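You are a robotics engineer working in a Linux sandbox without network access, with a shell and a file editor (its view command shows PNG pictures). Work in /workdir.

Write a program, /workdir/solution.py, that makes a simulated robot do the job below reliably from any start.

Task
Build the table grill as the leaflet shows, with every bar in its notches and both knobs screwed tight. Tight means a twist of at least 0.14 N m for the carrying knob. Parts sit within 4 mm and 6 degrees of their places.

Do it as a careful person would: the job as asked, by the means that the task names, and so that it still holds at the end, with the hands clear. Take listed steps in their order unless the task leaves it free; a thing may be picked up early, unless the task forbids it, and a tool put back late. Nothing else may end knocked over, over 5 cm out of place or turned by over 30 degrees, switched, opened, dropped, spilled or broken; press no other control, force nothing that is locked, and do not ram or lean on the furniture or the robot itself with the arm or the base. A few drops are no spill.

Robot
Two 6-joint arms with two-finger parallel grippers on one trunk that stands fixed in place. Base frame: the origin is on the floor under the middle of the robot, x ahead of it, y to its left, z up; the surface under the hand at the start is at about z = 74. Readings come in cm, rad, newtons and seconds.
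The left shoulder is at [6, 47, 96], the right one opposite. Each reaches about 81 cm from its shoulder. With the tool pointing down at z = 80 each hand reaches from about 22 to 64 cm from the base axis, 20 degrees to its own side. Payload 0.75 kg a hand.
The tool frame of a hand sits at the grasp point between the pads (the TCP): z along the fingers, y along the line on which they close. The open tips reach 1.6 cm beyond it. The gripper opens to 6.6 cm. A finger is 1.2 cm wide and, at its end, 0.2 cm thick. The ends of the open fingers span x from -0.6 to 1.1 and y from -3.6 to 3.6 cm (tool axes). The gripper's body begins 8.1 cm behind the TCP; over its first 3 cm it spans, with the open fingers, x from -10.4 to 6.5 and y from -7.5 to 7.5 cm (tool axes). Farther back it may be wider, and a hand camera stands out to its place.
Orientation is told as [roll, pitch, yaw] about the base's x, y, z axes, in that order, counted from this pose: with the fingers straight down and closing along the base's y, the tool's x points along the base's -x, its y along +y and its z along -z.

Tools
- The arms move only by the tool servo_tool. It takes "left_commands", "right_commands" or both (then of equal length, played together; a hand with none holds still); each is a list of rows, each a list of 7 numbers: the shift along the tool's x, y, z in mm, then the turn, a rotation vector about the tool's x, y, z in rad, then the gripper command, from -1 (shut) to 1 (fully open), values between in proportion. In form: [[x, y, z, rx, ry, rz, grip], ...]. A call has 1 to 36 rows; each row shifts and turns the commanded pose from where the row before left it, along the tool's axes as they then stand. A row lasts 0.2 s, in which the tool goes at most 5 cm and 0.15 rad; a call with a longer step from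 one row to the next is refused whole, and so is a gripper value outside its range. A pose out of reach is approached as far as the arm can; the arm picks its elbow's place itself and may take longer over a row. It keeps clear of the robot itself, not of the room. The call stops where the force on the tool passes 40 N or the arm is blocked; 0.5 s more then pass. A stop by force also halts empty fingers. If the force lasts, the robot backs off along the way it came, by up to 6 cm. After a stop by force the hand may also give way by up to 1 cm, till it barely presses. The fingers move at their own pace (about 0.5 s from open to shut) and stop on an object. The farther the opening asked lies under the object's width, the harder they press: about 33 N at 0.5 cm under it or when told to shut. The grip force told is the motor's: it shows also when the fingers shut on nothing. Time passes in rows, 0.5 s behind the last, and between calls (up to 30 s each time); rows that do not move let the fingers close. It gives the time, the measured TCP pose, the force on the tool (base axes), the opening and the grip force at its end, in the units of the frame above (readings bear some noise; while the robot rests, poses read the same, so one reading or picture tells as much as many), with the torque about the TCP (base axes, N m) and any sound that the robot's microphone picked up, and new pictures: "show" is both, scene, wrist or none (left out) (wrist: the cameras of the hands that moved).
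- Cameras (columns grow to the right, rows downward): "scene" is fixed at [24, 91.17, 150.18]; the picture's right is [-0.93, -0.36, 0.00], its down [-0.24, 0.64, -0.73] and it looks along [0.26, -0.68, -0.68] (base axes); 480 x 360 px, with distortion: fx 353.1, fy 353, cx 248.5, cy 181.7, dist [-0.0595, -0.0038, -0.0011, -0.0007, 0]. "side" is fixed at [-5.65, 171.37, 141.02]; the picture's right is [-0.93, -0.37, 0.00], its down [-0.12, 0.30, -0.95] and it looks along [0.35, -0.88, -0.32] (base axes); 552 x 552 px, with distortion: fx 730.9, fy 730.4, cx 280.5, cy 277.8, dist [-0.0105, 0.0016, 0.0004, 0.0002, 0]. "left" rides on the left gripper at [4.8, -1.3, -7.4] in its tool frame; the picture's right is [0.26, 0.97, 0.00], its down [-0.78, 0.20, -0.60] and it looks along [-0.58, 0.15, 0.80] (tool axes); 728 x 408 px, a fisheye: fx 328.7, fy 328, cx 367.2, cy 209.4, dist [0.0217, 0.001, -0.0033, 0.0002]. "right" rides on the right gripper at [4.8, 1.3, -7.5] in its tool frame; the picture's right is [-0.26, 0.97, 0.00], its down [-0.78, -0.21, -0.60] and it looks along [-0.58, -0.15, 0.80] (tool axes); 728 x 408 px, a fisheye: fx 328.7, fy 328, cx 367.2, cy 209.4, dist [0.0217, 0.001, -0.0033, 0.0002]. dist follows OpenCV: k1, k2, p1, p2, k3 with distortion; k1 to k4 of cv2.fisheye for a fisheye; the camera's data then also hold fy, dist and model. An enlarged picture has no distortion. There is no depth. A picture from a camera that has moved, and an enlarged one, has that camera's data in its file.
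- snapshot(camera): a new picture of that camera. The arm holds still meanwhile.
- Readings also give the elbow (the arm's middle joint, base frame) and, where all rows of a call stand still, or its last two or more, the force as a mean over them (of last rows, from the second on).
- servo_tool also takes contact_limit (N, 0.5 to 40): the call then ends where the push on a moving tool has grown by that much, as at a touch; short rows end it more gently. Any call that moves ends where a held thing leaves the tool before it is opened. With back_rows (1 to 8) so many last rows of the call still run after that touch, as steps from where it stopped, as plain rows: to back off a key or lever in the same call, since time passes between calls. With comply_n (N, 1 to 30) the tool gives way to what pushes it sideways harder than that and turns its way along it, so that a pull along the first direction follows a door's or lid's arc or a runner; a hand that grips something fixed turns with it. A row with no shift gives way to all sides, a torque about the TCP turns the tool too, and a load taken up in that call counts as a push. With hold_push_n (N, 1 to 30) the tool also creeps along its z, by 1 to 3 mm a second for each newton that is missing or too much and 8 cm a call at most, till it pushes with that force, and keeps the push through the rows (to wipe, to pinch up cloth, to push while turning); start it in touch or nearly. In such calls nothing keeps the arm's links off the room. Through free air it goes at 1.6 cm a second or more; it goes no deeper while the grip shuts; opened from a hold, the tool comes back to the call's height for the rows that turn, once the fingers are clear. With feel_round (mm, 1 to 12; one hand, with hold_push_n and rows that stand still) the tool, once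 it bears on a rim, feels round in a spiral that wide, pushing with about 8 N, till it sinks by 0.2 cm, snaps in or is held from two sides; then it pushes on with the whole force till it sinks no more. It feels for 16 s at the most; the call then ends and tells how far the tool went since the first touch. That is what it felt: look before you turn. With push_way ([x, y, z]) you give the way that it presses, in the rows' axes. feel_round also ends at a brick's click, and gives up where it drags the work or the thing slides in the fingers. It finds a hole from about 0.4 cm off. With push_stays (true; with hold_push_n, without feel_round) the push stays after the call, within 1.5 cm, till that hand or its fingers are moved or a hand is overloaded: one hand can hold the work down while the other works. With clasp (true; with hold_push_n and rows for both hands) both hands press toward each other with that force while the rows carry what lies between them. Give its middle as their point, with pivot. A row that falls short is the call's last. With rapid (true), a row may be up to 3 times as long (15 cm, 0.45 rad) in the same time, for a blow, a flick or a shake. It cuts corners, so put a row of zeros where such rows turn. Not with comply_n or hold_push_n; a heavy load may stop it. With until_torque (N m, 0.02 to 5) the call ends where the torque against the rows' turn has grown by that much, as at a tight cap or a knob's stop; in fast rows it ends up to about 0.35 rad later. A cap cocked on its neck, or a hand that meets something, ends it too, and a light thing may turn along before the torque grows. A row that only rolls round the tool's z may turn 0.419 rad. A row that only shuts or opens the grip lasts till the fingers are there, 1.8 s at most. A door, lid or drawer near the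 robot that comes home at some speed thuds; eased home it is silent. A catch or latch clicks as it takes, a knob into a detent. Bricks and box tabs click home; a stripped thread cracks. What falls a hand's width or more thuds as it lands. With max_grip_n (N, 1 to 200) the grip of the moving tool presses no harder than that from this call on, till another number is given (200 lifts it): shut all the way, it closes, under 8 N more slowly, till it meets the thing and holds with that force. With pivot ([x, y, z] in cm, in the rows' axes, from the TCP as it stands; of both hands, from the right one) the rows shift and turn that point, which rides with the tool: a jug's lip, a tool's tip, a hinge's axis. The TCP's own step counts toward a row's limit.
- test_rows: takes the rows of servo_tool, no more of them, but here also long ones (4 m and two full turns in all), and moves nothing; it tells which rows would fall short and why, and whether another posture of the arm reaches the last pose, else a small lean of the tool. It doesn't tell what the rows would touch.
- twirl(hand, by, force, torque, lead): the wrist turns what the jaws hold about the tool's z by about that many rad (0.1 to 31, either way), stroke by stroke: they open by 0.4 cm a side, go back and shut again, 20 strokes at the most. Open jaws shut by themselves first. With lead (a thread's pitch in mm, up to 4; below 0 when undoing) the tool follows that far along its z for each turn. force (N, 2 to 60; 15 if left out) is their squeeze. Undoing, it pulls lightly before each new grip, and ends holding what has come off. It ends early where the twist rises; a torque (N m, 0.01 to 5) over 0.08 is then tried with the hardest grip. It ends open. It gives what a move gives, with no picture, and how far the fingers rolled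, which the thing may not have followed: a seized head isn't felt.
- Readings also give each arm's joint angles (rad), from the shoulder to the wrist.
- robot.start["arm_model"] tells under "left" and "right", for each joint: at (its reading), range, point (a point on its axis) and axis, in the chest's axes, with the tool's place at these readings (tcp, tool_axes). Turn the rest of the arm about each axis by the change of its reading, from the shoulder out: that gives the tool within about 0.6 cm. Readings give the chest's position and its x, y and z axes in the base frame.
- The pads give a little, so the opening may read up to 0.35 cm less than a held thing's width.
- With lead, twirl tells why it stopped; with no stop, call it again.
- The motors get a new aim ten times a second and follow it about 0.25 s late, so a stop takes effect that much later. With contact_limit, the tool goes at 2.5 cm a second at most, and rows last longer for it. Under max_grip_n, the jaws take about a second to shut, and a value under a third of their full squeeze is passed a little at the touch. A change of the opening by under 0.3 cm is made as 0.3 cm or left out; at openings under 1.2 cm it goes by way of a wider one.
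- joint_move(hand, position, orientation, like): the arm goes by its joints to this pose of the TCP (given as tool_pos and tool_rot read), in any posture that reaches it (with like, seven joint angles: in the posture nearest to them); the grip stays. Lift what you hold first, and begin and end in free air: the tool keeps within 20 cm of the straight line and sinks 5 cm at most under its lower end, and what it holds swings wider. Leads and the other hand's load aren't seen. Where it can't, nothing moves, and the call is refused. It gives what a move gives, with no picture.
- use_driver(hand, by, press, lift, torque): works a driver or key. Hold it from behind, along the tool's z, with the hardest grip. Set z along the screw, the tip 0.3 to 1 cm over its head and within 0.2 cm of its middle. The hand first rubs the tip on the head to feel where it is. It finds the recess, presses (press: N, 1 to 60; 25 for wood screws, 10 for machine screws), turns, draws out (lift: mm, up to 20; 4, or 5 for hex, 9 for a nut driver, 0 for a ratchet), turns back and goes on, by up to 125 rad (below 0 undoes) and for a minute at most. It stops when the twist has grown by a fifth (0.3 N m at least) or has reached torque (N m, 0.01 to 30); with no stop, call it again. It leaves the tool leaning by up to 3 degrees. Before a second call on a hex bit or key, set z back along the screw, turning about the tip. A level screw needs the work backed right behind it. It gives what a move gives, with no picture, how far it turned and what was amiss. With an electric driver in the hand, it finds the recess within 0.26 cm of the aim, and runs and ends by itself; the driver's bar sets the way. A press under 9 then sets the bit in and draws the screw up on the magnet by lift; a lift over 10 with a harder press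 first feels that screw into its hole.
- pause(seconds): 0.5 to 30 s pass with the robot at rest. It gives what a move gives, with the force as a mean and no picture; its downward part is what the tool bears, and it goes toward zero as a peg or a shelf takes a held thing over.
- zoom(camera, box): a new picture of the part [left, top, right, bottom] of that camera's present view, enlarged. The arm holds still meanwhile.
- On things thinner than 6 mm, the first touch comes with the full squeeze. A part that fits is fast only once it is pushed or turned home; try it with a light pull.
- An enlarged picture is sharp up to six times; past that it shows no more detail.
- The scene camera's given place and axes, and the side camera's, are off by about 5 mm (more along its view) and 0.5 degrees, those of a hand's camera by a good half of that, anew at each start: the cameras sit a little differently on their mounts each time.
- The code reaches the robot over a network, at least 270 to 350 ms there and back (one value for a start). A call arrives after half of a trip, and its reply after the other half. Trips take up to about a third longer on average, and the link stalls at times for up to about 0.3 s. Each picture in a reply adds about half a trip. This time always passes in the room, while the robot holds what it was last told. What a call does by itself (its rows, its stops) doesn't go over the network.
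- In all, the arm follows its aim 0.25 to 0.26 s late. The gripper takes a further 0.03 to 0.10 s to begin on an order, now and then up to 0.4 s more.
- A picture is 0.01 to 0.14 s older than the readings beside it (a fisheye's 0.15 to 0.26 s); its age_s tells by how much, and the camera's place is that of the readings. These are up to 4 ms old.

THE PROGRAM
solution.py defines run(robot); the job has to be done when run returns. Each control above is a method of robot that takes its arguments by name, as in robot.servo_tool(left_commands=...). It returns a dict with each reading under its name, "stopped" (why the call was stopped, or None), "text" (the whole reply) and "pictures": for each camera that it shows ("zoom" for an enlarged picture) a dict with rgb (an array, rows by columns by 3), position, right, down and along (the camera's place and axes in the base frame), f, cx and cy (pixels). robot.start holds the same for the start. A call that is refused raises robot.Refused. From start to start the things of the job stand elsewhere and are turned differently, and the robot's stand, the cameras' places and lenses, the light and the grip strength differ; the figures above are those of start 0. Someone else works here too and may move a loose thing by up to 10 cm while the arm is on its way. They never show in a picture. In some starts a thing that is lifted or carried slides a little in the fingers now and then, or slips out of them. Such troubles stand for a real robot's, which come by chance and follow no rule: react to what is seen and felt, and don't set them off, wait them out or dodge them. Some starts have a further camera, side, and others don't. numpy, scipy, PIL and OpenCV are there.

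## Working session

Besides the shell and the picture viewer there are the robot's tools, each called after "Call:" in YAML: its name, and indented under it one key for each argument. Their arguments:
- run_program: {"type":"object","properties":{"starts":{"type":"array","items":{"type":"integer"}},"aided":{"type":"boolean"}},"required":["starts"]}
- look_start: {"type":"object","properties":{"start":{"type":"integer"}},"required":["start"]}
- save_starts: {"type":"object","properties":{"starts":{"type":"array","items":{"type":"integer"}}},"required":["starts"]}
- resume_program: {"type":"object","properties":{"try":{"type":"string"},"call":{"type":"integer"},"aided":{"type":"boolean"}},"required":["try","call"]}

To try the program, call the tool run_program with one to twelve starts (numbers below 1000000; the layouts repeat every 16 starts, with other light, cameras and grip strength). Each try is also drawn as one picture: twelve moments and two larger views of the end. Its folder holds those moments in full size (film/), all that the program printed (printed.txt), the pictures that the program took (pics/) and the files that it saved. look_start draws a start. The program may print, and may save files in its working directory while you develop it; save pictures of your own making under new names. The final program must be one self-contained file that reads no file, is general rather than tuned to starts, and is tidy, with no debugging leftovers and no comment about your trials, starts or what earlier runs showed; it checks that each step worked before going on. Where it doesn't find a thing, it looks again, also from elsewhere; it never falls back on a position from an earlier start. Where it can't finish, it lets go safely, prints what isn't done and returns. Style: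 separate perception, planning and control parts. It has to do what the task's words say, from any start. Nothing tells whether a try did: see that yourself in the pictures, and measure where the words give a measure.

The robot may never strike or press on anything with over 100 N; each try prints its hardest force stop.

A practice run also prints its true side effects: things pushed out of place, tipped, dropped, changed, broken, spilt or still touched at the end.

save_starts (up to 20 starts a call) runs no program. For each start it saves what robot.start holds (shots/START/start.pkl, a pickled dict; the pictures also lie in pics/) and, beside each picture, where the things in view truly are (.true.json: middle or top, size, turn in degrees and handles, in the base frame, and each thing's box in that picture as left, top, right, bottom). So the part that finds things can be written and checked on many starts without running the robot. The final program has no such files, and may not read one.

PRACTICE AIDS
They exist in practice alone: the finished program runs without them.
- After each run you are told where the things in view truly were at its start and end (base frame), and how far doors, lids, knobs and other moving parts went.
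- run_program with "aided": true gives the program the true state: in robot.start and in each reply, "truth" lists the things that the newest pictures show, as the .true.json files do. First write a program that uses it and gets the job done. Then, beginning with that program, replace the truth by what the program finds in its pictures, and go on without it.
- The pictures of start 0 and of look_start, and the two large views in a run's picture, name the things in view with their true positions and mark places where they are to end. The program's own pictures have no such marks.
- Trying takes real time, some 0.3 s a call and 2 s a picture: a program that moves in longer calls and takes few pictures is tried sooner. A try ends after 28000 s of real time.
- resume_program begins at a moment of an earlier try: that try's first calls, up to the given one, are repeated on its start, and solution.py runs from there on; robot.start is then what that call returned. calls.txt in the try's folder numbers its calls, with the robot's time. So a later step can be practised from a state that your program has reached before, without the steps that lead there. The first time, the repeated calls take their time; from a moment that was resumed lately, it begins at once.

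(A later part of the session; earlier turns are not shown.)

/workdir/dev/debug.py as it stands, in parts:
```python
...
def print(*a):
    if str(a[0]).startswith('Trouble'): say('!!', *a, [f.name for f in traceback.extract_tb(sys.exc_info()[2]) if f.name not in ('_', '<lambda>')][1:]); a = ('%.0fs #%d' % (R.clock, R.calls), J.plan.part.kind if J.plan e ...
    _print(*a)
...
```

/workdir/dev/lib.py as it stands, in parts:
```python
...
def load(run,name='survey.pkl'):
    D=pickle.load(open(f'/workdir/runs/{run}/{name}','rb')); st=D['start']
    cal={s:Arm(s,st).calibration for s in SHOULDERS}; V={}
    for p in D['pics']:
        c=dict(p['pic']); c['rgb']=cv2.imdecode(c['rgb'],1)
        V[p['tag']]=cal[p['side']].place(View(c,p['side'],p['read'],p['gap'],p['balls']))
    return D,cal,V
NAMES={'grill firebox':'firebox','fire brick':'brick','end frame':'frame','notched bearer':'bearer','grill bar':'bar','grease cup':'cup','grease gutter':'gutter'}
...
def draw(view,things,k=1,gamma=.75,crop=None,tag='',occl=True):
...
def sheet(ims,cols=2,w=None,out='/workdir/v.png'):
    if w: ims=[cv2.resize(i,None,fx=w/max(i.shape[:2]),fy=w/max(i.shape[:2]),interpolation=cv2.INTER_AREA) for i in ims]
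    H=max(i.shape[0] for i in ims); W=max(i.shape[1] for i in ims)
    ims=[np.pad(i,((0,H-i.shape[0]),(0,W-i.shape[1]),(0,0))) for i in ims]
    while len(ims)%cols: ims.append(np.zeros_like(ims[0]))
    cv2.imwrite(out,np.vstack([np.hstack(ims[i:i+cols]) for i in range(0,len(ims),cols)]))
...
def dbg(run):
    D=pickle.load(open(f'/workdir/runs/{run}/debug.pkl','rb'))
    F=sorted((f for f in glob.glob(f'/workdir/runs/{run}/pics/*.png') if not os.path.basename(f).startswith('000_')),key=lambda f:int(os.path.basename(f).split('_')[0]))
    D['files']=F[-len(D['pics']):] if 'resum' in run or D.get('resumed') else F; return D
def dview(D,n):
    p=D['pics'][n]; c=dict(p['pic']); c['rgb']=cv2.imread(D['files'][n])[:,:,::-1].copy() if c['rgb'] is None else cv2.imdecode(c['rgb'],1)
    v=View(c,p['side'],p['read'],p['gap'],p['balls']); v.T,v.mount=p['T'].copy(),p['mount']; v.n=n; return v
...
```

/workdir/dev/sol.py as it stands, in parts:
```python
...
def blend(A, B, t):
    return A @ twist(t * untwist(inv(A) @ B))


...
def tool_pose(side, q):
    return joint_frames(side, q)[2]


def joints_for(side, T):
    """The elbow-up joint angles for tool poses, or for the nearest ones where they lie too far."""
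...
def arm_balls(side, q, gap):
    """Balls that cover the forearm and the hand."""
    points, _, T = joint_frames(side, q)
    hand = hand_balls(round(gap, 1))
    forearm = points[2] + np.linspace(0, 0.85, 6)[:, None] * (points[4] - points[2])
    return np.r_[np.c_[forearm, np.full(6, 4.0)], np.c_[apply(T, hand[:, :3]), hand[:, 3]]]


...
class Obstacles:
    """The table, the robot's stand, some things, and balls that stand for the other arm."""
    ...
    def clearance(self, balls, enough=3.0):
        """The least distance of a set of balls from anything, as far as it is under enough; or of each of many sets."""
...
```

View /workdir/v1.png

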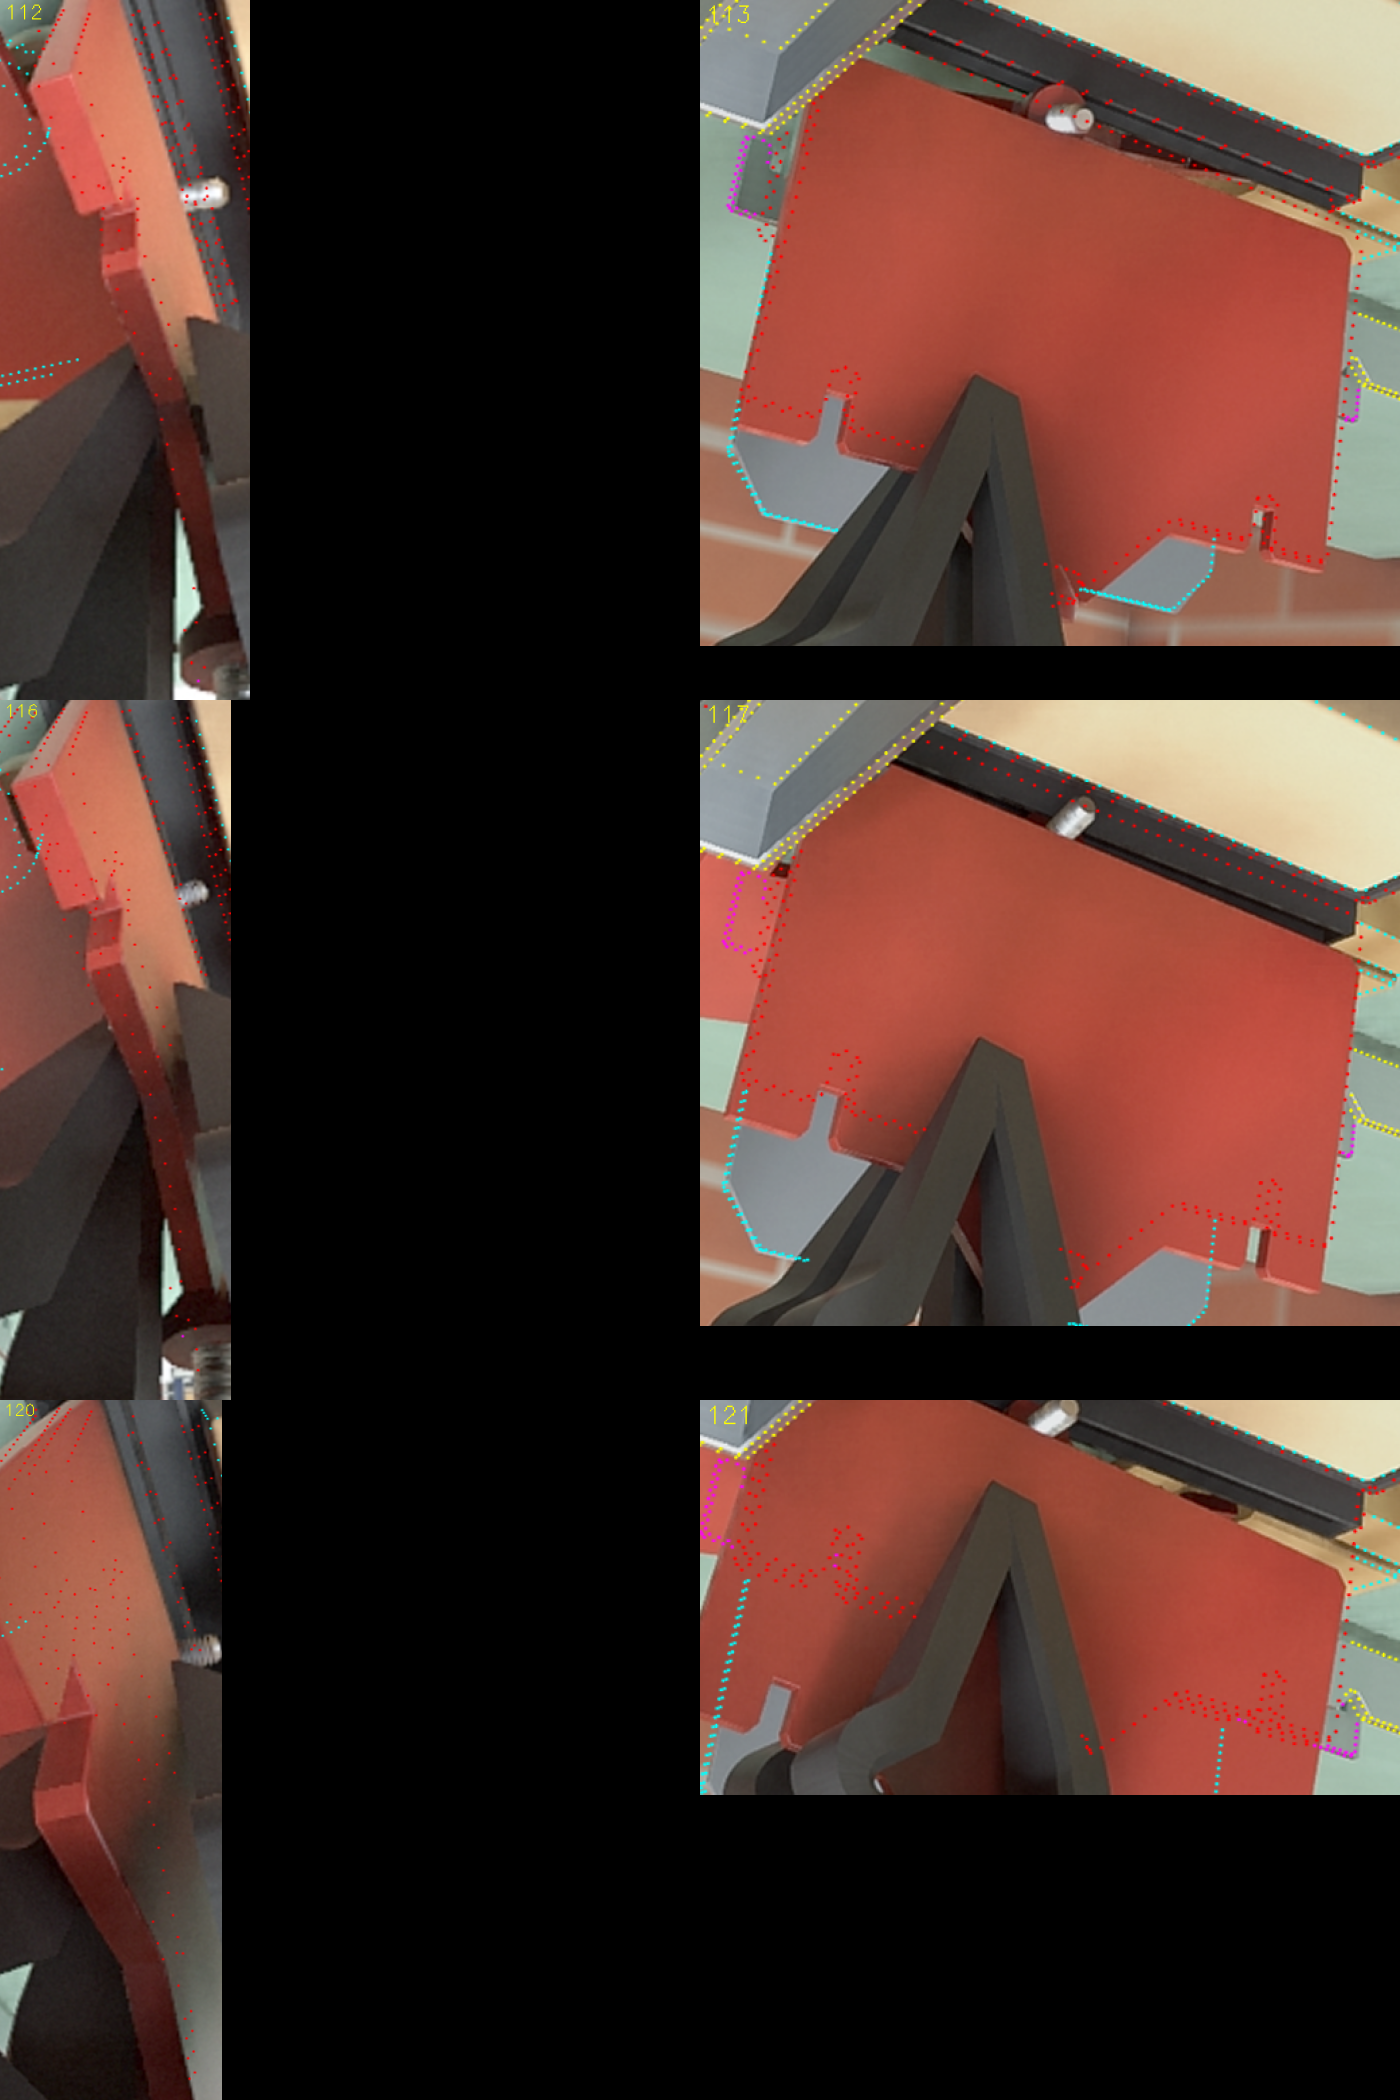

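View /workdir/v.png

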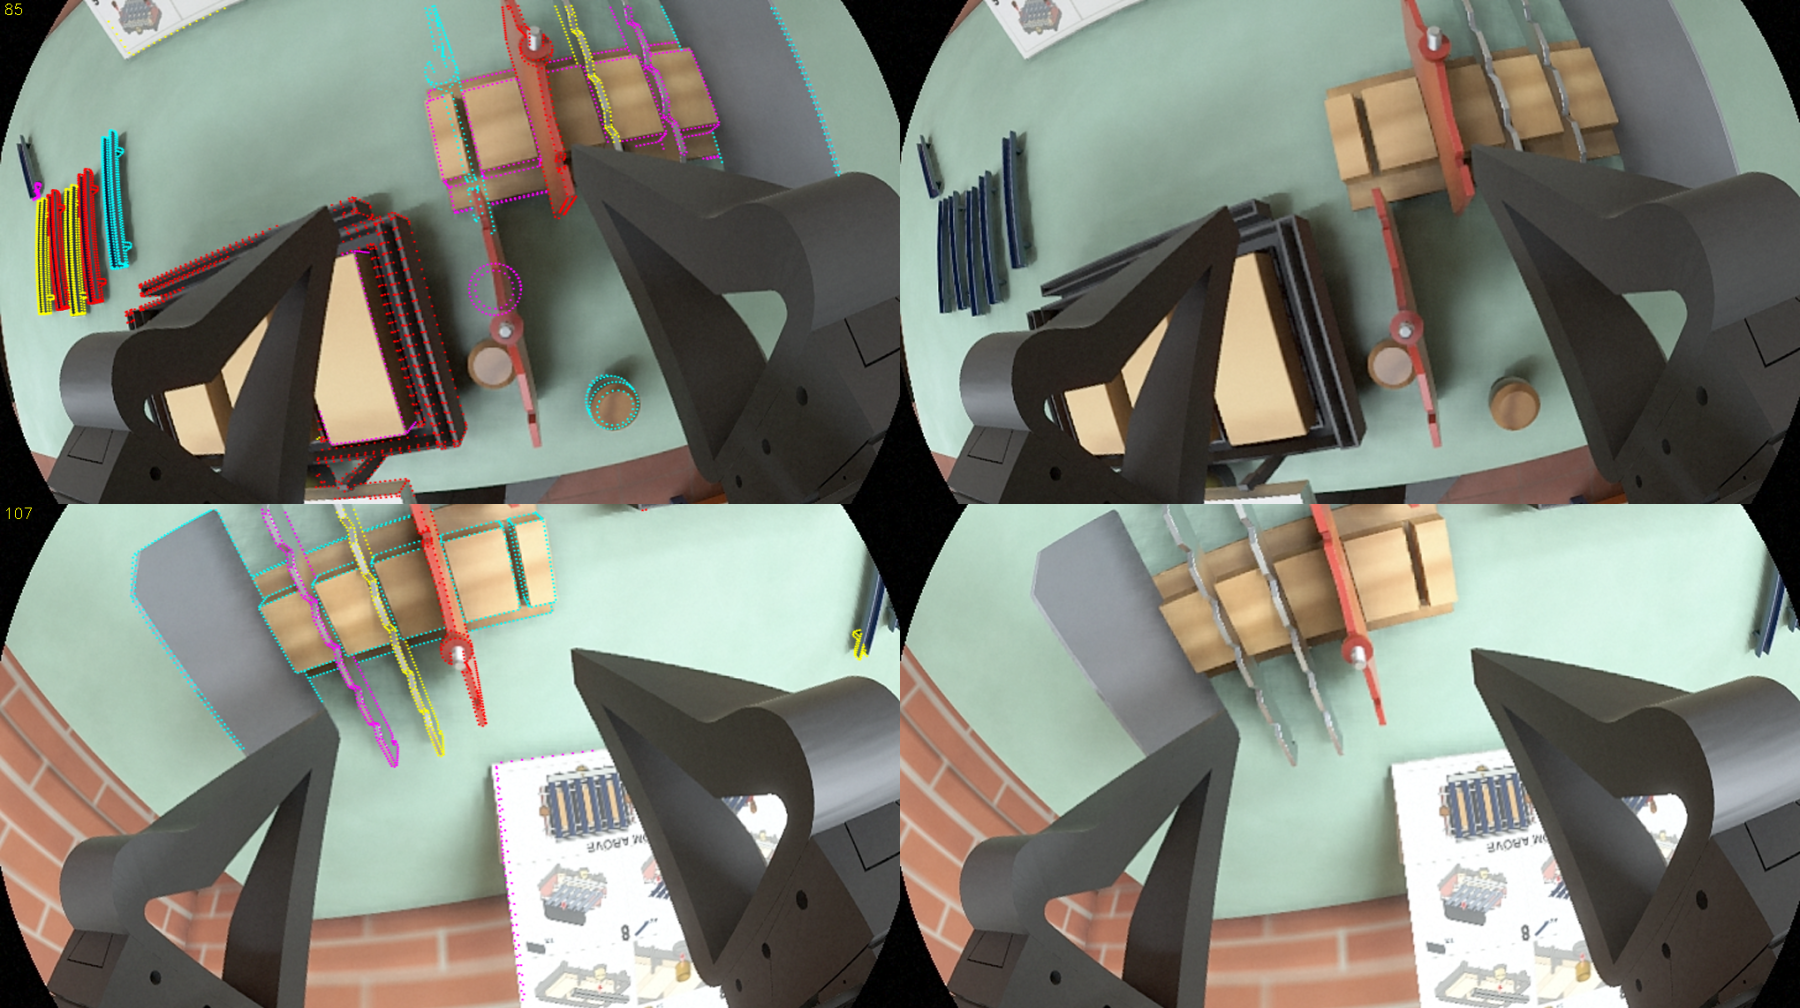

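```bash
cd /workdir/dev; export OMP_NUM_THREADS=1; sed -n '/== frame/,$p' ../runs/021_start32/log.txt | head -32 | cut -c1-200; cat > t1.py <<'E'
from lib import *
D=dbg('021_start44'); ims=[]
for n in (84,86,87,88,104,105):
    v=dview(D,n); ims.append(draw(v,[],1.0,tag=str(n)))
sheet(ims,2,728)
for n in (84,85,86,88,100,107,108):
    print(n,D['pics'][n]['call'],[(t['name'],t['centre'],t['size'],t['yaw']) for t in D['pics'][n]['truth'] if t['name']=='end frame'])
E
python3 t1.py
```

```text
 651s #309 == frame right from [ 53.62 -16.91] to seat [12.05  0.  ] tilt 10 tip [-1.8  0.   6. ]
 658s #312   locate 95 frame 0.83/194 [-0.1 -0.2 0.1 | -0.4 0.0 0.1]
 666s #316   aim [-0.4  1.1 -0.8] in 1
 670s #318   lower [-0.8  0.1 -0.8] [-0.3  0.1  0.1]
 671s #319   closed [0.36]
 680s #324   gauge 96 97 anch 0.71/596 0.80/325 0.82/231[-0.4 -0.1 0.5 | 0.0 0.1 -0.4] 0.82/81[-0.1 0.3 -0.2 | 0.3 -0.1 0.1] seat [-0.6 -1.7 47.9 | 0.3 -0.4 0.1]
 687s #329   gauge 98 99 anch 0.73/515 0.77/402 0.80/231[0.4 -0.5 -0.5 | -0.3 0.2 -0.1] 0.86/81[-0.1 0.3 0.1 | 0.1 -0.1 0.1] seat [1.9 -0.0 34.6 | 0.0 0.2 -0.3]
 692s #331   aim [ 0.2  0.1 -2.2] in 1
 699s #335   lower [-0.5  0.6  2. ] [-0.  -0.1  2.6] [0.3 0.2 1.2] [0.4 0.1 2.3]
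 699s #337   gauge 100 101 anch 0.72/378 0.70/499 0.79/167[0.1 0.1 0.1 | -0.3 0.3 -0.0] 0.80/61[-0.3 -0.2 -0.1 | -0.1 0.0 -0.1] seat [0.1 0.1 -0.1 | -0.5 0.2 0.1]
 705s #341   gauge 102 103 anch 0.72/507 0.70/500 0.78/186[0.1 -0.2 -0.0 | 0.3 0.1 -0.1] 0.72/127[-0.2 -0.1 -0.1 | 0.1 -0.1 0.1] seat [0.1 -0.2 -0.2 | -0.1 0.2 0.0]
 705s #341 == frame right from [41.27 -9.53] to seat [-12.05   0.  ] tilt 50 tip [-1.8  0.   6. ]
 711s #344   locate 104 frame 0.78/98 [0.7 0.5 -0.0 | 0.3 -0.3 -0.1]
 718s #348   aim [-0.4  0.6  1.2] in 1
 723s #350   lower [ 0.2 -0.1  1. ] [-1.4 -1.3 -0.6]
 724s #351   closed [0.38]
 746s #357   gauge 105 106 anch 0.71/467 0.70/488 0.87/218[-0.7 -0.1 0.9 | 0.6 -3.3 -0.3] 0.74/104[0.1 0.1 0.1 | -0.1 0.0 -0.1] seat [-1.8 0.2 42.0 | -0.1 -2.6 -0.1]
 752s #362   gauge 107 108 anch 0.71/491 0.66/519 0.82/228[-0.1 0.1 -0.6 | -0.3 -0.2 0.1] 0.76/100[0.1 0.1 0.5 | 0.1 0.2 0.2] seat [-0.9 -1.0 30.5 | -0.7 0.3 0.1]
 756s #364   aim [ 0.3  0.8 -0.2] in 1
 764s #368   lower [-0.4  0.5  1.1] [-0.5 -0.3  1. ] [-0.3  0.1  0.9] [-0.1  1.   1.9]
 764s #370   gauge 109 110 anch 0.76/405 0.71/637 0.79/164[0.3 0.0 -0.4 | 0.2 0.7 -0.4] 0.80/65[0.1 -0.4 0.0 | -0.7 -0.2 0.0] seat [0.3 0.8 -0.2 | -0.7 0.0 0.1]
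 770s #374   gauge 111 112 anch 0.66/563 0.71/638 0.82/207[-0.1 -0.1 -0.4 | 0.7 -0.1 -0.2] 0.79/90[0.2 -0.5 0.5 | 0.0 0.1 0.2] seat [0.4 0.1 -0.2 | 0.1 0.1 0.1]
 770s #374 == frame right from [ 54.08 -12.63] to seat [12.05  0.  ] tilt 20 tip [0. 0. 6.]
 782s #378   locate 113 frame 0.92/188 [0.6 -0.1 -0.4 | -0.1 -0.0 -0.0]
 790s #382   aim [-1.  -1.2 -0.8] in 1
 794s #384   lower [-1.2 -0.2  1.4] [-0.6  0.4  2.2]
 795s #385   closed [0.76]
 795s #385 !! Trouble: the fingers missed the frame. ['assemble', 'carry_out', 'take']
 795s #385 == recover
 910s #437   inspect anchors 0.61 0.61 0.59 0.64 0.62 0.64
 910s #437   inspect frame 0.70/910 [0.4 -0.1 -0.2 | -0.2 -0.2 -0.0]
 910s #437   inspect brick 0.92/693 [0.3 -0.4 -0.0 | 0.0 -0.2 -179.9]
84 314 [('end frame', [38.5, -18.8, 79.4], [13.0, 1.4, 10.8], 2.0), ('end frame', [50.0, -22.8, 80.4], [13.0, 1.4, 10.8], 0.0)]
85 317 [('end frame', [38.5, -18.8, 79.4], [13.0, 1.4, 10.8], 2.0), ('end frame', [50.0, -22.8, 80.4], [13.0, 1.4, 10.8], 0.0)]
86 322 [('end frame', [38.5, -18.8, 79.4], [13.0, 1.4, 10.8], 2.0), ('end frame', [50.0, -22.8, 80.4], [13.0, 1.4, 10.8], 0.0)]
88 326 [('end frame', [38.5, -18.8, 79.4], [13.0, 1.4, 10.8], 2.0), ('end frame', [50.0, -22.8, 80.4], [13.0, 1.4, 10.8], 0.0)]
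100 352 [('end frame', [38.5, -18.8, 79.4], [13.0, 1.4, 10.8], 2.0), ('end frame', [50.0, -22.8, 80.4], [13.0, 1.4, 10.8], 0.0)]
107 368 [('end frame', [38.5, -18.8, 79.4], [13.0, 1.4, 10.8], 2.0), ('end frame', [50.0, -22.8, 80.4], [13.0, 1.4, 10.8], 0.0)]
108 379 [('end frame', [38.2, -17.3, 77.3], [13.0, 1.4, 10.8], 13.0), ('end frame', [38.2, -13.7, 86.3], [13.0, 1.4, 10.8], 4.0)]
```

View /workdir/v.png

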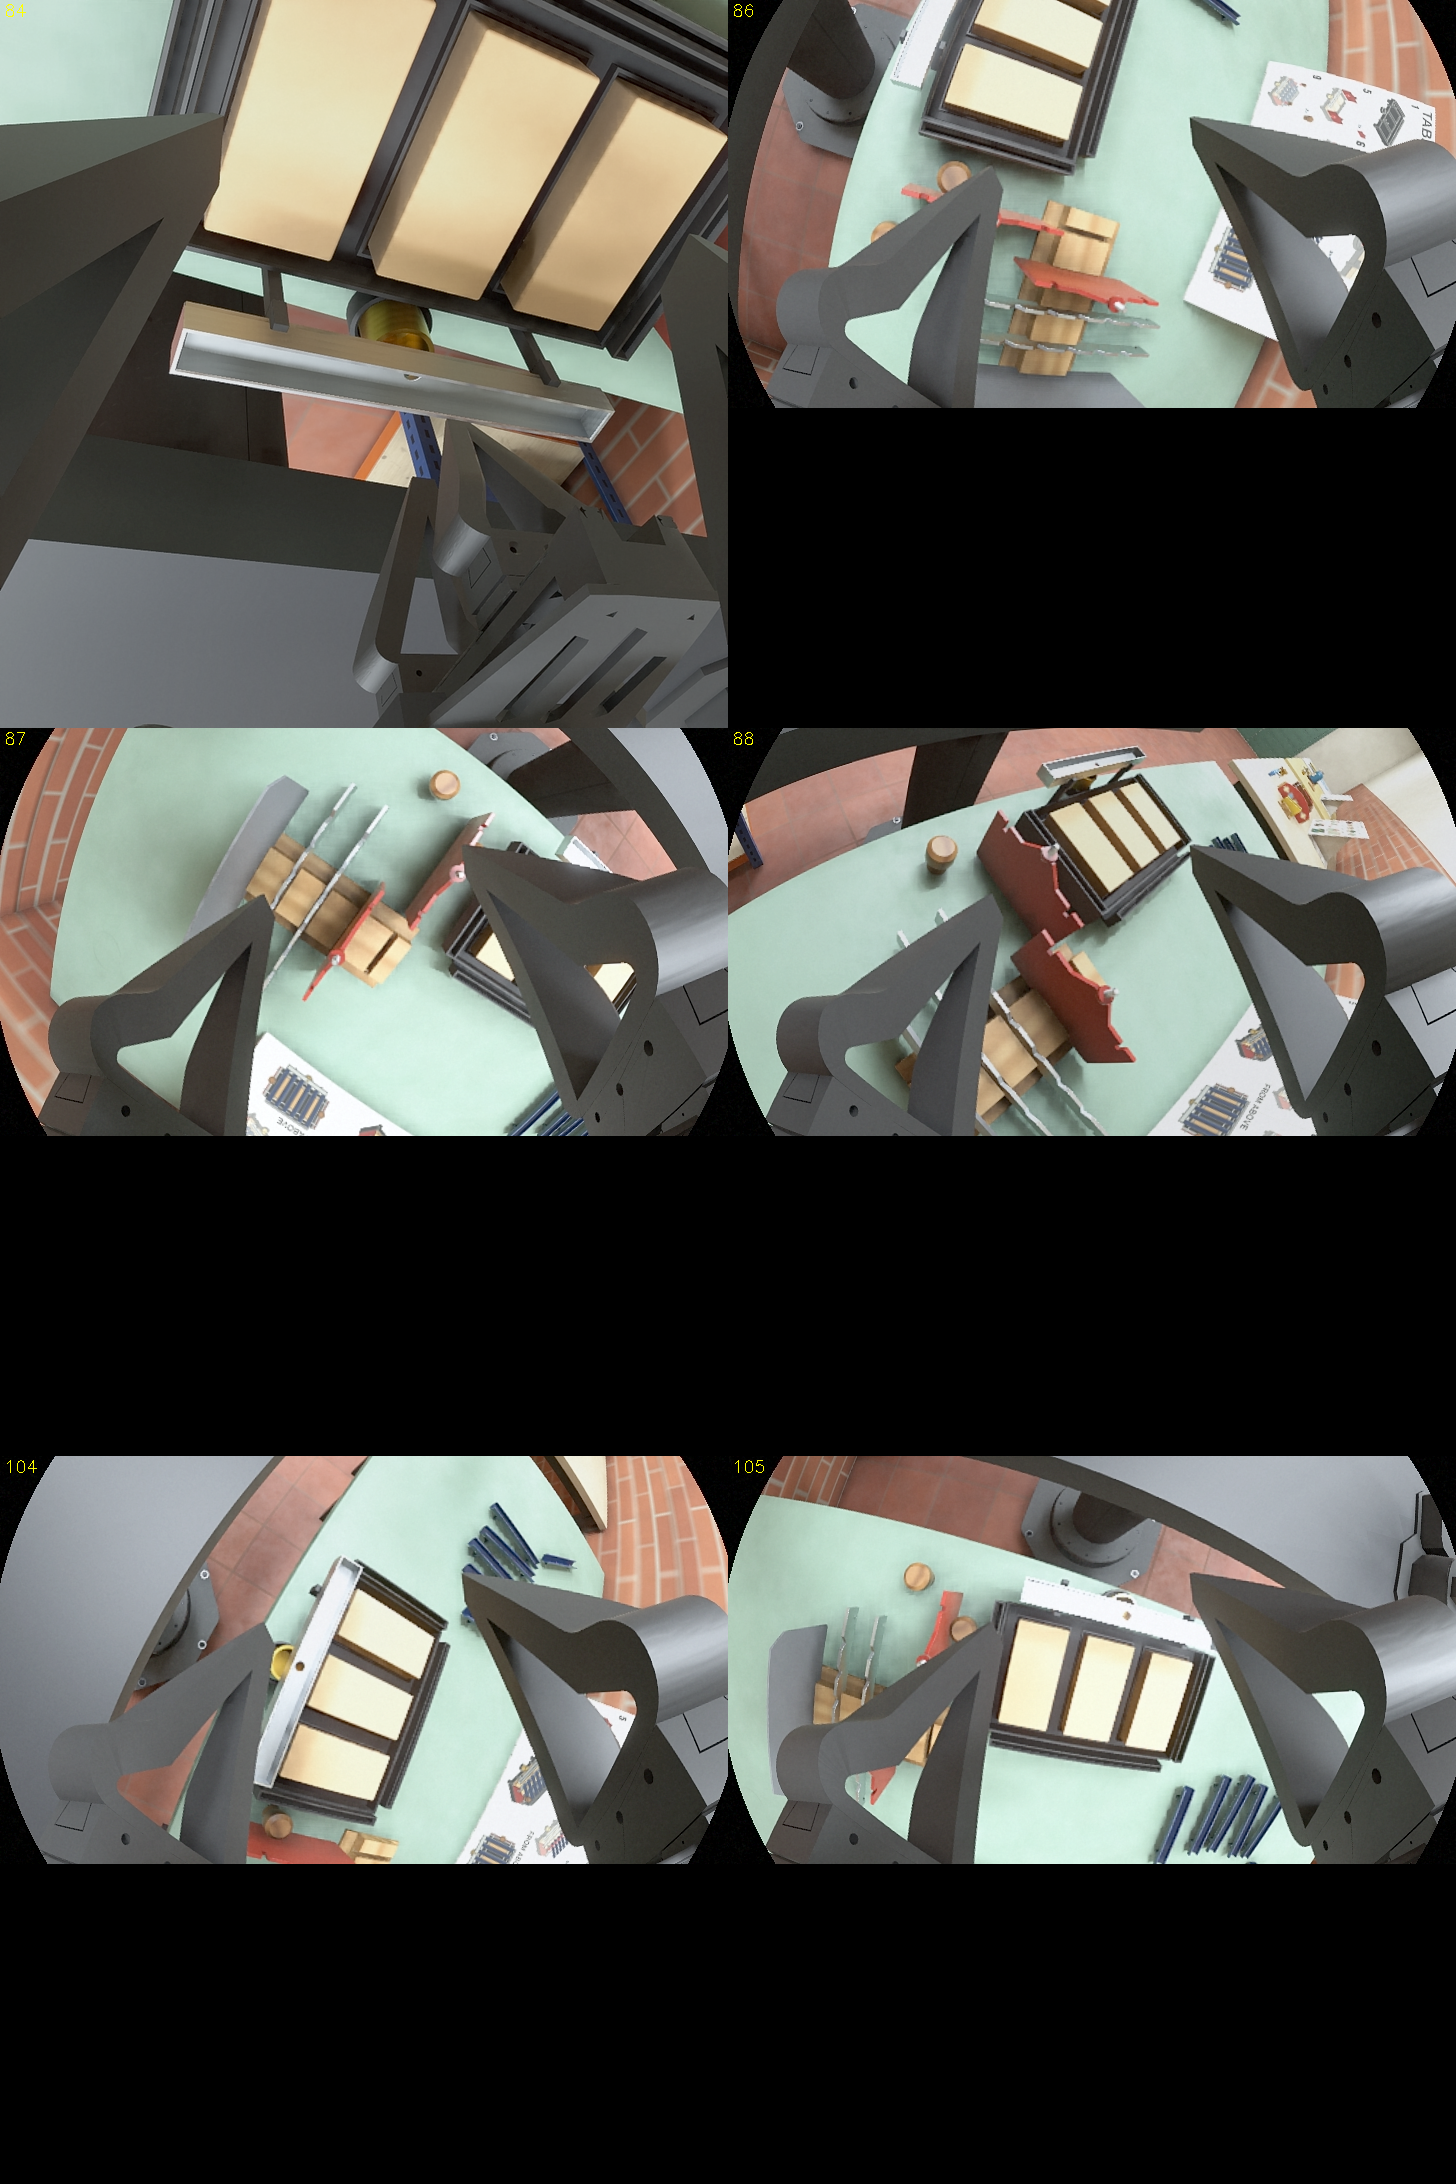

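```bash
cd /workdir/dev; export OMP_NUM_THREADS=1; cat > moved.py <<'E'
from lib import *
import re
for run in sys.argv[1:]:
    D=pickle.load(open(f'/workdir/runs/{run}/debug.pkl','rb')); seen={}; print(run)
    log=[l for l in open(f'/workdir/runs/{run}/log.txt') if '==' in l]; steps=[(int(re.search(r'#(\d+)',l).group(1)),l.split('==')[1].strip()[:60]) for l in log]
    for p in D['pics']:
        step=[s for c,s in steps if c<p['call']]; step=step[-1] if step else 'survey'
        for t in p['truth']:
            k=NAMES[t['name']]; c=np.array(t['centre']); old=seen.setdefault(k,[])
            if not old or min(np.linalg.norm(c-o) for o in old)>0.6:
                if step!='survey' and not step.startswith(k) and not (step.startswith('drag') and k=='firebox'): print('  #%d'%p['call'],k,c,t['yaw'],'| during',step)
                old.append(c)
E
python3 moved.py 021_start32 021_start33 021_start34 021_start37 021_start38 021_start41 021_start43 021_start44 | cut -c1-150
```

```text
021_start32
  #119 cup [46.6 32.1 75.6] 119.0 | during drag [54.01  4.71] -91 -> [38.  2.] -75
021_start33
  #89 brick [ 30.3 -49.7  75.3] 90.0 | during drag [45.88 -5.97] -93 -> [34. -6.] 171
  #235 cup [ 23.3 -22.1  75.6] 123.0 | during recover
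021_start34
  #87 cup [ 26.1 -15.9  75.6] -12.0 | during brick left from [31.5  11.57] to spot [30. 40.] tilt 10 tip 
  #107 brick [32.2 30.1 75.3] -88.0 | during drag [50.52 -6.61] -93 -> [34.  4.] -77
  #107 brick [30.3 40.1 75.3] -90.0 | during drag [50.52 -6.61] -93 -> [34.  4.] -77
021_start37
  #107 cup [34.  41.8 75.6] -105.0 | during drag [55.82 -0.11] -88 -> [38.  0.] -80
021_start38
  #88 brick [ 37.5 -50.   75.3] -122.0 | during drag [55.2  -0.25] -91 -> [38.  0.] -83
021_start41
  #88 cup [ 33.5 -34.1  75.6] 86.0 | during drag [50.63 -3.59] -99 -> [36. -8.] -11
  #333 frame [ 53.3 -28.6  80.4] 3.0 | during recover
  #504 frame [ 53.1 -20.5  80.4] 3.0 | during bearer right from [ 53.79 -32.1 ] to seat [0.  4.8] tilt 10 
021_start43
  #89 cup [ 41.9 -27.5  75.6] -132.0 | during brick right from [40.71  6.85] to spot [ 32. -50.] tilt 30 t
  #110 brick [ 32.  -49.6  75.3] 0.0 | during drag [ 54.31 -10.93] -86 -> [38. -6.] -94
  #155 bar [53.6  0.6 75. ] -180.0 | during brick left from [37.94 22.41] to seat [-7.2  0. ] tilt 0 tip
  #439 frame [ 52.4 -36.6  80.4] -15.0 | during recover
021_start44
  #86 cup [39.4 36.2 75.6] -91.0 | during drag [55.93 -1.86] -94 -> [38. -2.] -86
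  #109 frame [ 38.5 -18.8  79.4] 2.0 | during drag [55.93 -1.86] -94 -> [38. -2.] -86
  #461 frame [ 37.5 -17.4  77.3] 14.0 | during recover
  #461 frame [ 31.7 -46.8 106.8] 1.0 | during recover
  #480 frame [ 37.6 -13.9  88.9] 4.0 | during recover
```

```bash
cd /workdir/dev; export OMP_NUM_THREADS=1; sed -n '/== drag/,/dragged/p' ../runs/021_start44/log.txt | cut -c1-200; cat > t1.py <<'E'
from lib import *
D=dbg('021_start44')
S=pickle.load(open(sorted(glob.glob('/workdir/runs/021_start44/state*.pkl'),key=lambda f:int(f.split('state')[1][:-4]))[1],'rb'))
th=S['things']; ob=Obstacles([t for t in th if t.kind=='frame'])
M=[m for m in D['moves'] if m['side']=='right' and 84<m['call']<112]
for a,b in zip(M,M[1:]):
    print(b['call'],tool_pose('right',b['q'])[:3,3],tool_pose('right',b['q'])[:3,2],np.array([ob.clearance(arm_balls('right',joints_for('right',blend(tool_pose('right',a['q']),tool_pose('right',b['q']),t)),1.5)) for t in np.linspace(0,1,13)]))
for p in D['pics']:
    if 80<p['call']<115: print(p['call'],p['side'],[(t['centre']) for t in p['truth'] if t['name']=='end frame'])
E
python3 t1.py
```

```text
 209s #83 == drag [55.93 -1.86] -94 -> [38. -2.] -86
 214s #86   locate 24 firebox 0.62/700 [-0.3 0.4 -1.0 | -0.0 0.1 0.1]
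 222s #90   aim [-0.3  1.1 -1.9] in 1
 226s #92   lower [ 0.2  1.7 -1.5] [0.2 0.7 1.5]
 231s #95   locate 25 firebox 0.71/700 [-0.0 -0.7 0.3 | -0.0 -0.2 0.1]
 239s #99   aim [ 0.5 -1.  -0.3] in 1
 244s #101   lower [-0.   0.4  0.2] [-0.7  0.  -0.9]
 245s #102   closed [1.49, 1.49]
 261s #109   locate 26 firebox 0.62/700 [0.2 3.2 -0.1 | -0.1 0.1 -0.3]
 261s #109   dragged [-0.6 1.4 -0.2 | -0.1 0.1 -0.2]
97 [ 56.98 -13.68  82.76] [ 0.33 -0.03 -0.94] [3.  3.  3.  3.  3.  3.  3.  3.  3.  3.  3.  3.  2.9]
98 [ 57.25 -13.9   82.32] [ 0.34 -0.02 -0.94] [2.9  2.87 2.85 2.82 2.8  2.77 2.75 2.72 2.71 2.7  2.68 2.67 2.65]
99 [ 57.11 -13.9   81.2 ] [ 0.34 -0.03 -0.94] [2.65 2.58 2.53 2.49 2.45 2.42 2.38 2.34 2.29 2.24 2.19 2.15 2.11]
100 [ 57.06 -13.76  80.05] [ 0.35 -0.03 -0.94] [2.11 2.07 2.03 2.   1.98 1.95 1.93 1.91 1.9  1.88 1.88 1.87 1.87]
101 [ 56.99 -13.8   78.74] [ 0.34 -0.03 -0.94] [1.87 1.86 1.85 1.85 1.85 1.83 1.81 1.74 1.66 1.57 1.49 1.4  1.32]
103 [ 40.51 -13.48  78.48] [ 0.34  0.02 -0.94] [1.32 0.41 0.08 0.51 0.85 1.21 1.68 1.7  1.7  1.77 1.89 2.51 2.74]
106 [ 40.6  -13.6   82.57] [ 0.35  0.03 -0.93] [2.74 3.   3.   3.   3.   3.   3.   3.   3.   3.   3.   3.   3.  ]
86 left [[50.0, -18.5, 80.4], [50.0, -22.8, 80.4]]
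95 right [[50.0, -18.5, 80.4], [50.0, -22.8, 80.4]]
109 left [[38.5, -18.8, 79.4], [50.0, -22.8, 80.4]]
111 left [[38.5, -18.8, 79.4], [50.0, -22.8, 80.4]]
```

```bash
cd /workdir/runs; ls -d 0*_start* | tr '\n' ' '; echo; grep -h -o '!! Trouble: [^[]*' 01[5-9]_*/log.txt 02*/log.txt | cut -c1-90 | sort | uniq -c | sort -rn; for r in 32 33 34 37 38; do echo $r; grep -A100 '== knob.*seat' 021_start$r/log.txt | grep -E 'regrip|roll to.*torque|screw|==' | awk '{print}' | cut -c1-150 | tail -12 | awk 'NR%3==0'; done
```

```text
002_start0 003_start0 004_start0 005_start3 006_start3 007_start3 008_start17 008_start3 008_start7 009_start3 010_start3 010_start4 011_start16 011_start17 011_start18 011_start19 011_start21 011_start23 011_start24 011_start25 011_start26 011_start27 011_start30 011_start31 012_start35 013_start3 014_start18 014_start23 014_start26 014_start3 015_start26 015_start3 016_start26 017_start26 018_start17 018_start24 018_start3 018_start31 019_start3 020_start3 021_start32 021_start33 021_start34 021_start37 021_start38 021_start41 021_start43 021_start44 
     11 !! Trouble: a bar is missing. 
      7 !! Trouble: a knob is missing. 
      5 !! Trouble: the knob did not stay in its seat. 
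      4 !! Trouble: the bar has turned too far in the fingers. 
      3 !! Trouble: the bar is not seen in the hand. 
      2 !! Trouble: the frame is not seen in the hand. 
      2 !! Trouble: the fingers missed the frame. 
      2 !! Trouble: the fingers missed the cup. 
      2 !! Trouble: the fingers do not get round the bearer. 
      2 !! Trouble: the arm was stopped: stopped in row 7 (right hand): the held thing left the to
      2 !! Trouble: the arm was stopped: stopped in row 7 (left hand): the force on the tool passe
      2 !! Trouble: the arm was stopped: stopped in row 6 (left hand): the held thing left the too
      1 !! Trouble: the gutter did not stay in its seat. 
      1 !! Trouble: the frame is not where it was. 
      1 !! Trouble: the firebox is not where it was. 
      1 !! Trouble: the fingers missed the bearer. 
      1 !! Trouble: the bearer is not where it was. 
      1 !! Trouble: the bar does not go into its seat. 
      1 !! Trouble: the back plate is not seen in the hand. 
      1 !! Trouble: the back plate has turned too far in the fingers. 
      1 !! Trouble: the arm was stopped: stopped in row 9 (left hand): the force on the tool passe
      1 !! Trouble: the arm was stopped: stopped in row 8 (left hand): the held thing left the too
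      1 !! Trouble: the arm was stopped: stopped in row 7 (left hand): the held thing left the too
      1 !! Trouble: the arm was stopped: stopped in row 6 (right hand): the held thing left the to
      1 !! Trouble: the arm was stopped: stopped in row 6 (right hand): the force on the tool pass
      1 !! Trouble: the arm was stopped: stopped in row 6 (left hand): the force on the tool passe
      1 !! Trouble: the arm was stopped: stopped in row 4 (right hand): the force on the tool pass
      1 !! Trouble: the arm was stopped: stopped in row 29 (right hand): the held thing left the t
      1 !! Trouble: the arm was stopped: stopped in row 2 (right hand): the force on the tool pass
      1 !! Trouble: no arm can bring a knob to its place. 
      1 !! Trouble: a frame is missing. 
32
2173s #1152   roll to -2.68 lag 0.019 torque 0.24 gap 2.84 tcp moved [ 0. -0. -0.] None 22.2
2177s #1155   roll to -2.66 lag 0.026 torque 0.24 gap 2.84 tcp moved [ 0. -0. -0.] None 21.6
2180s #1158   roll to -2.64 lag 0.026 torque 0.26 gap 2.84 tcp moved [-0. -0.  0.] None 22.0
2184s #1161   roll to -2.62 lag 0.021 torque 0.28 gap 2.84 tcp moved [ 0. -0. -0.] None 21.6
33
2441s #1222   roll to -2.64 lag 0.018 torque 0.30 gap 2.7 tcp moved [-0.1 -0.   0. ] None 20.1
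2445s #1225   roll to -2.62 lag 0.015 torque 0.27 gap 2.7 tcp moved [-0.4  0.   0. ] None 19.5
2448s #1228   roll to -2.60 lag 0.014 torque 0.28 gap 2.7 tcp moved [-0.  -0.1 -0.1] None 20.2
2452s #1231   roll to -2.59 lag 0.015 torque 0.25 gap 2.7 tcp moved [-0.1  0.   0. ] None 20.0
34
2253s #1152   roll to -2.71 lag 0.034 torque 0.26 gap 2.84 tcp moved [-0.  0. -0.] None 33.0
2256s #1155   roll to -2.69 lag 0.038 torque 0.26 gap 2.84 tcp moved [-0.   0.1 -0. ] None 32.8
2260s #1158   roll to -2.68 lag 0.043 torque 0.20 gap 2.84 tcp moved [ 0.  0. -0.] None 32.8
2264s #1161   roll to -2.66 lag 0.042 torque 0.29 gap 2.84 tcp moved [0. 0. 0.] None 32.9
37
2206s #1118   roll to -2.65 lag 0.021 torque 0.25 gap 2.85 tcp moved [-0.  0. -0.] None 23.2
2210s #1121   roll to -2.63 lag 0.017 torque 0.22 gap 2.85 tcp moved [0.1 0.  0. ] None 22.9
2214s #1124   roll to -2.61 lag 0.020 torque 0.26 gap 2.85 tcp moved [0. 0. 0.] None 23.1
2218s #1127   roll to -2.59 lag 0.015 torque 0.26 gap 2.85 tcp moved [-0.  0. -0.] None 22.8
38
1937s #1007   roll to -2.68 lag 0.027 torque 0.23 gap 2.83 tcp moved [ 0.  0. -0.] None 33.2
1941s #1010   roll to -2.66 lag 0.029 torque 0.24 gap 2.83 tcp moved [ 0. -0. -0.] None 33.2
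1945s #1013   roll to -2.64 lag 0.029 torque 0.28 gap 2.83 tcp moved [ 0. -0. -0.] None 33.1
1949s #1016   roll to -2.61 lag 0.031 torque 0.24 gap 2.83 tcp moved [ 0. -0. -0.] None 33.0
```

```bash
cd /workdir/runs; python3 - <<'E'
import re,glob,collections
for f in sorted(glob.glob('021_*/log.txt')):
    L=open(f).read().split('\n'); cur=None; out=[]
    for l in L:
        if '==' in l:
            cur=[l.split('==')[1].split()[0],0,0,[]]; out.append(cur)
        elif cur and ' lower ' in l: cur[1]+=1
        elif cur and ' aim ' in l: cur[3].append(int(l.split()[-1]))
    print(f[4:11],' '.join('%s%s'%(c[0][:3],''.join(map(str,c[3]))) for c in out))
E
tail -22 021_start37/log.txt | cut -c1-170
```

```text
start32 cup11 dra11 bri21 bri11 bri13 cup14 gut22 fra11 fra11 fra1 rec fra11 bea11 bea13 bar21 bar13 bar21 bar11 bar21 bar12 bar11 bac11 kno11 scr25421 kno13 scr1212
start33 kno11 bri13 dra11 bri11 bri13 bri13 cup2 rec cup1 rec cup13 gut11 fra11 fra121 bea12 bea11 bar13 bar11 bar21 bar22 bar34 bar11 bac13 kno13 scr12253 kno21 kno16 scr1634664
start34 kno12 cup11 bri12 dra11 dra11 bri12 bri13 bri1 rec bri11 cup22 gut21 fra41 fra22 bea24 bea11 bar13 bar1 rec bar12 bar11 bar11 bar25 bar11 bac11 kno24 scr1411 kno24 scr1321
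start37 kno11 kno21 cup12 dra21 bri11 bri11 bri12 bri11 cup12 gut22 fra11111 fra11 bea11 bea11 bar12 bar21 bar121 bar14 bar11 bar11 bar11 bac12 kno11 scr112411 kno11 scr131
start38 kno11 bri22 dra22 bri22 bri11 bri11 cup1231 gut11 fra11 fra11 bea11 bea13 bar12 bar12 bar11 bar13 bar11 bar11 bar13 bac11 kno11 scr11 kno12 scr13
start41 kno11 cup22 dra21 bri21 bri22 bri11 cup12 gut11 fra11 fra8 rec bea1 rec bea1 rec bea11 bea rec fra1 rec bea1
start43 kno22 cup11 bri12 dra21 bar11 bri12 bri21 bri25 cup12 gut21 fra21 fra rec fra rec
start44 kno11 cup12 dra11 bri11 bri22 bri11 bri12 cup211 gut11 fra rec fra1878 rec1
2217s #1126   roll to -2.59 lag 0.019 torque 0.30 gap 2.85 tcp moved [-0.  0. -0.] None 22.8
2218s #1127   roll to -2.59 lag 0.015 torque 0.26 gap 2.85 tcp moved [-0.  0. -0.] None 22.8
2258s #1144   inspect anchors 0.65 0.64 0.67 0.63 0.59 0.60
2258s #1144   inspect frame 0.71/398 [0.4 -0.0 -0.9 | -0.4 -0.1 -0.5]
2258s #1144   inspect frame 0.69/471 [-0.5 0.5 -0.5 | 0.2 0.1 -0.2]
2258s #1144   inspect bearer 0.82/712 [-0.2 0.0 -0.6 | -0.2 0.5 179.9]
2258s #1144   inspect bearer 0.79/667 [-0.8 0.0 -0.1 | 0.4 0.0 -0.0]
2258s #1144   inspect back plate 0.59/990 [-0.8 2.2 -0.2 | 0.2 -4.3 -179.8]
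2258s #1144   inspect brick 0.88/340 [0.8 0.4 -1.2 | 0.1 -0.5 -179.8]
2258s #1144   inspect brick 0.84/220 [0.9 1.3 -0.5 | 0.3 -1.0 -179.5]
2258s #1144   inspect brick 0.93/238 [0.2 -0.1 -0.2 | 0.1 0.4 -179.8]
2258s #1144   inspect cup 0.65/138 [0.7 0.1 -0.4 | -0.7 -0.0 -44.7]
2258s #1144   inspect bar 0.69/2138 [0.9 0.6 -0.1 | 1.4 -0.1 -0.2]
2258s #1144   inspect bar 0.65/2212 [1.1 0.7 0.2 | -0.1 -0.6 180.0]
2258s #1144   inspect bar 0.64/1903 [0.6 0.6 -1.0 | 0.4 -0.5 -0.2]
2258s #1144   inspect bar 0.60/2205 [0.7 0.6 0.2 | 0.6 0.2 179.7]
2258s #1144   inspect bar 0.67/2115 [0.3 0.3 -0.1 | 0.0 -0.1 179.9]
2258s #1144   inspect bar 0.64/2235 [1.1 0.6 -0.2 | -0.3 -1.0 180.0]
2258s #1144   inspect knob 0.73/417 [-0.2 0.1 -0.2 | 0.1 -0.1 -22.9]
2258s #1144   inspect knob 0.71/329 [-0.4 -0.5 0.0 | 0.1 0.5 -67.6]
2258s #1144   inspect gutter 0.52/1889 [-1.2 0.1 1.0 | 0.3 -0.3 -0.0]
2275s #1147 end
```

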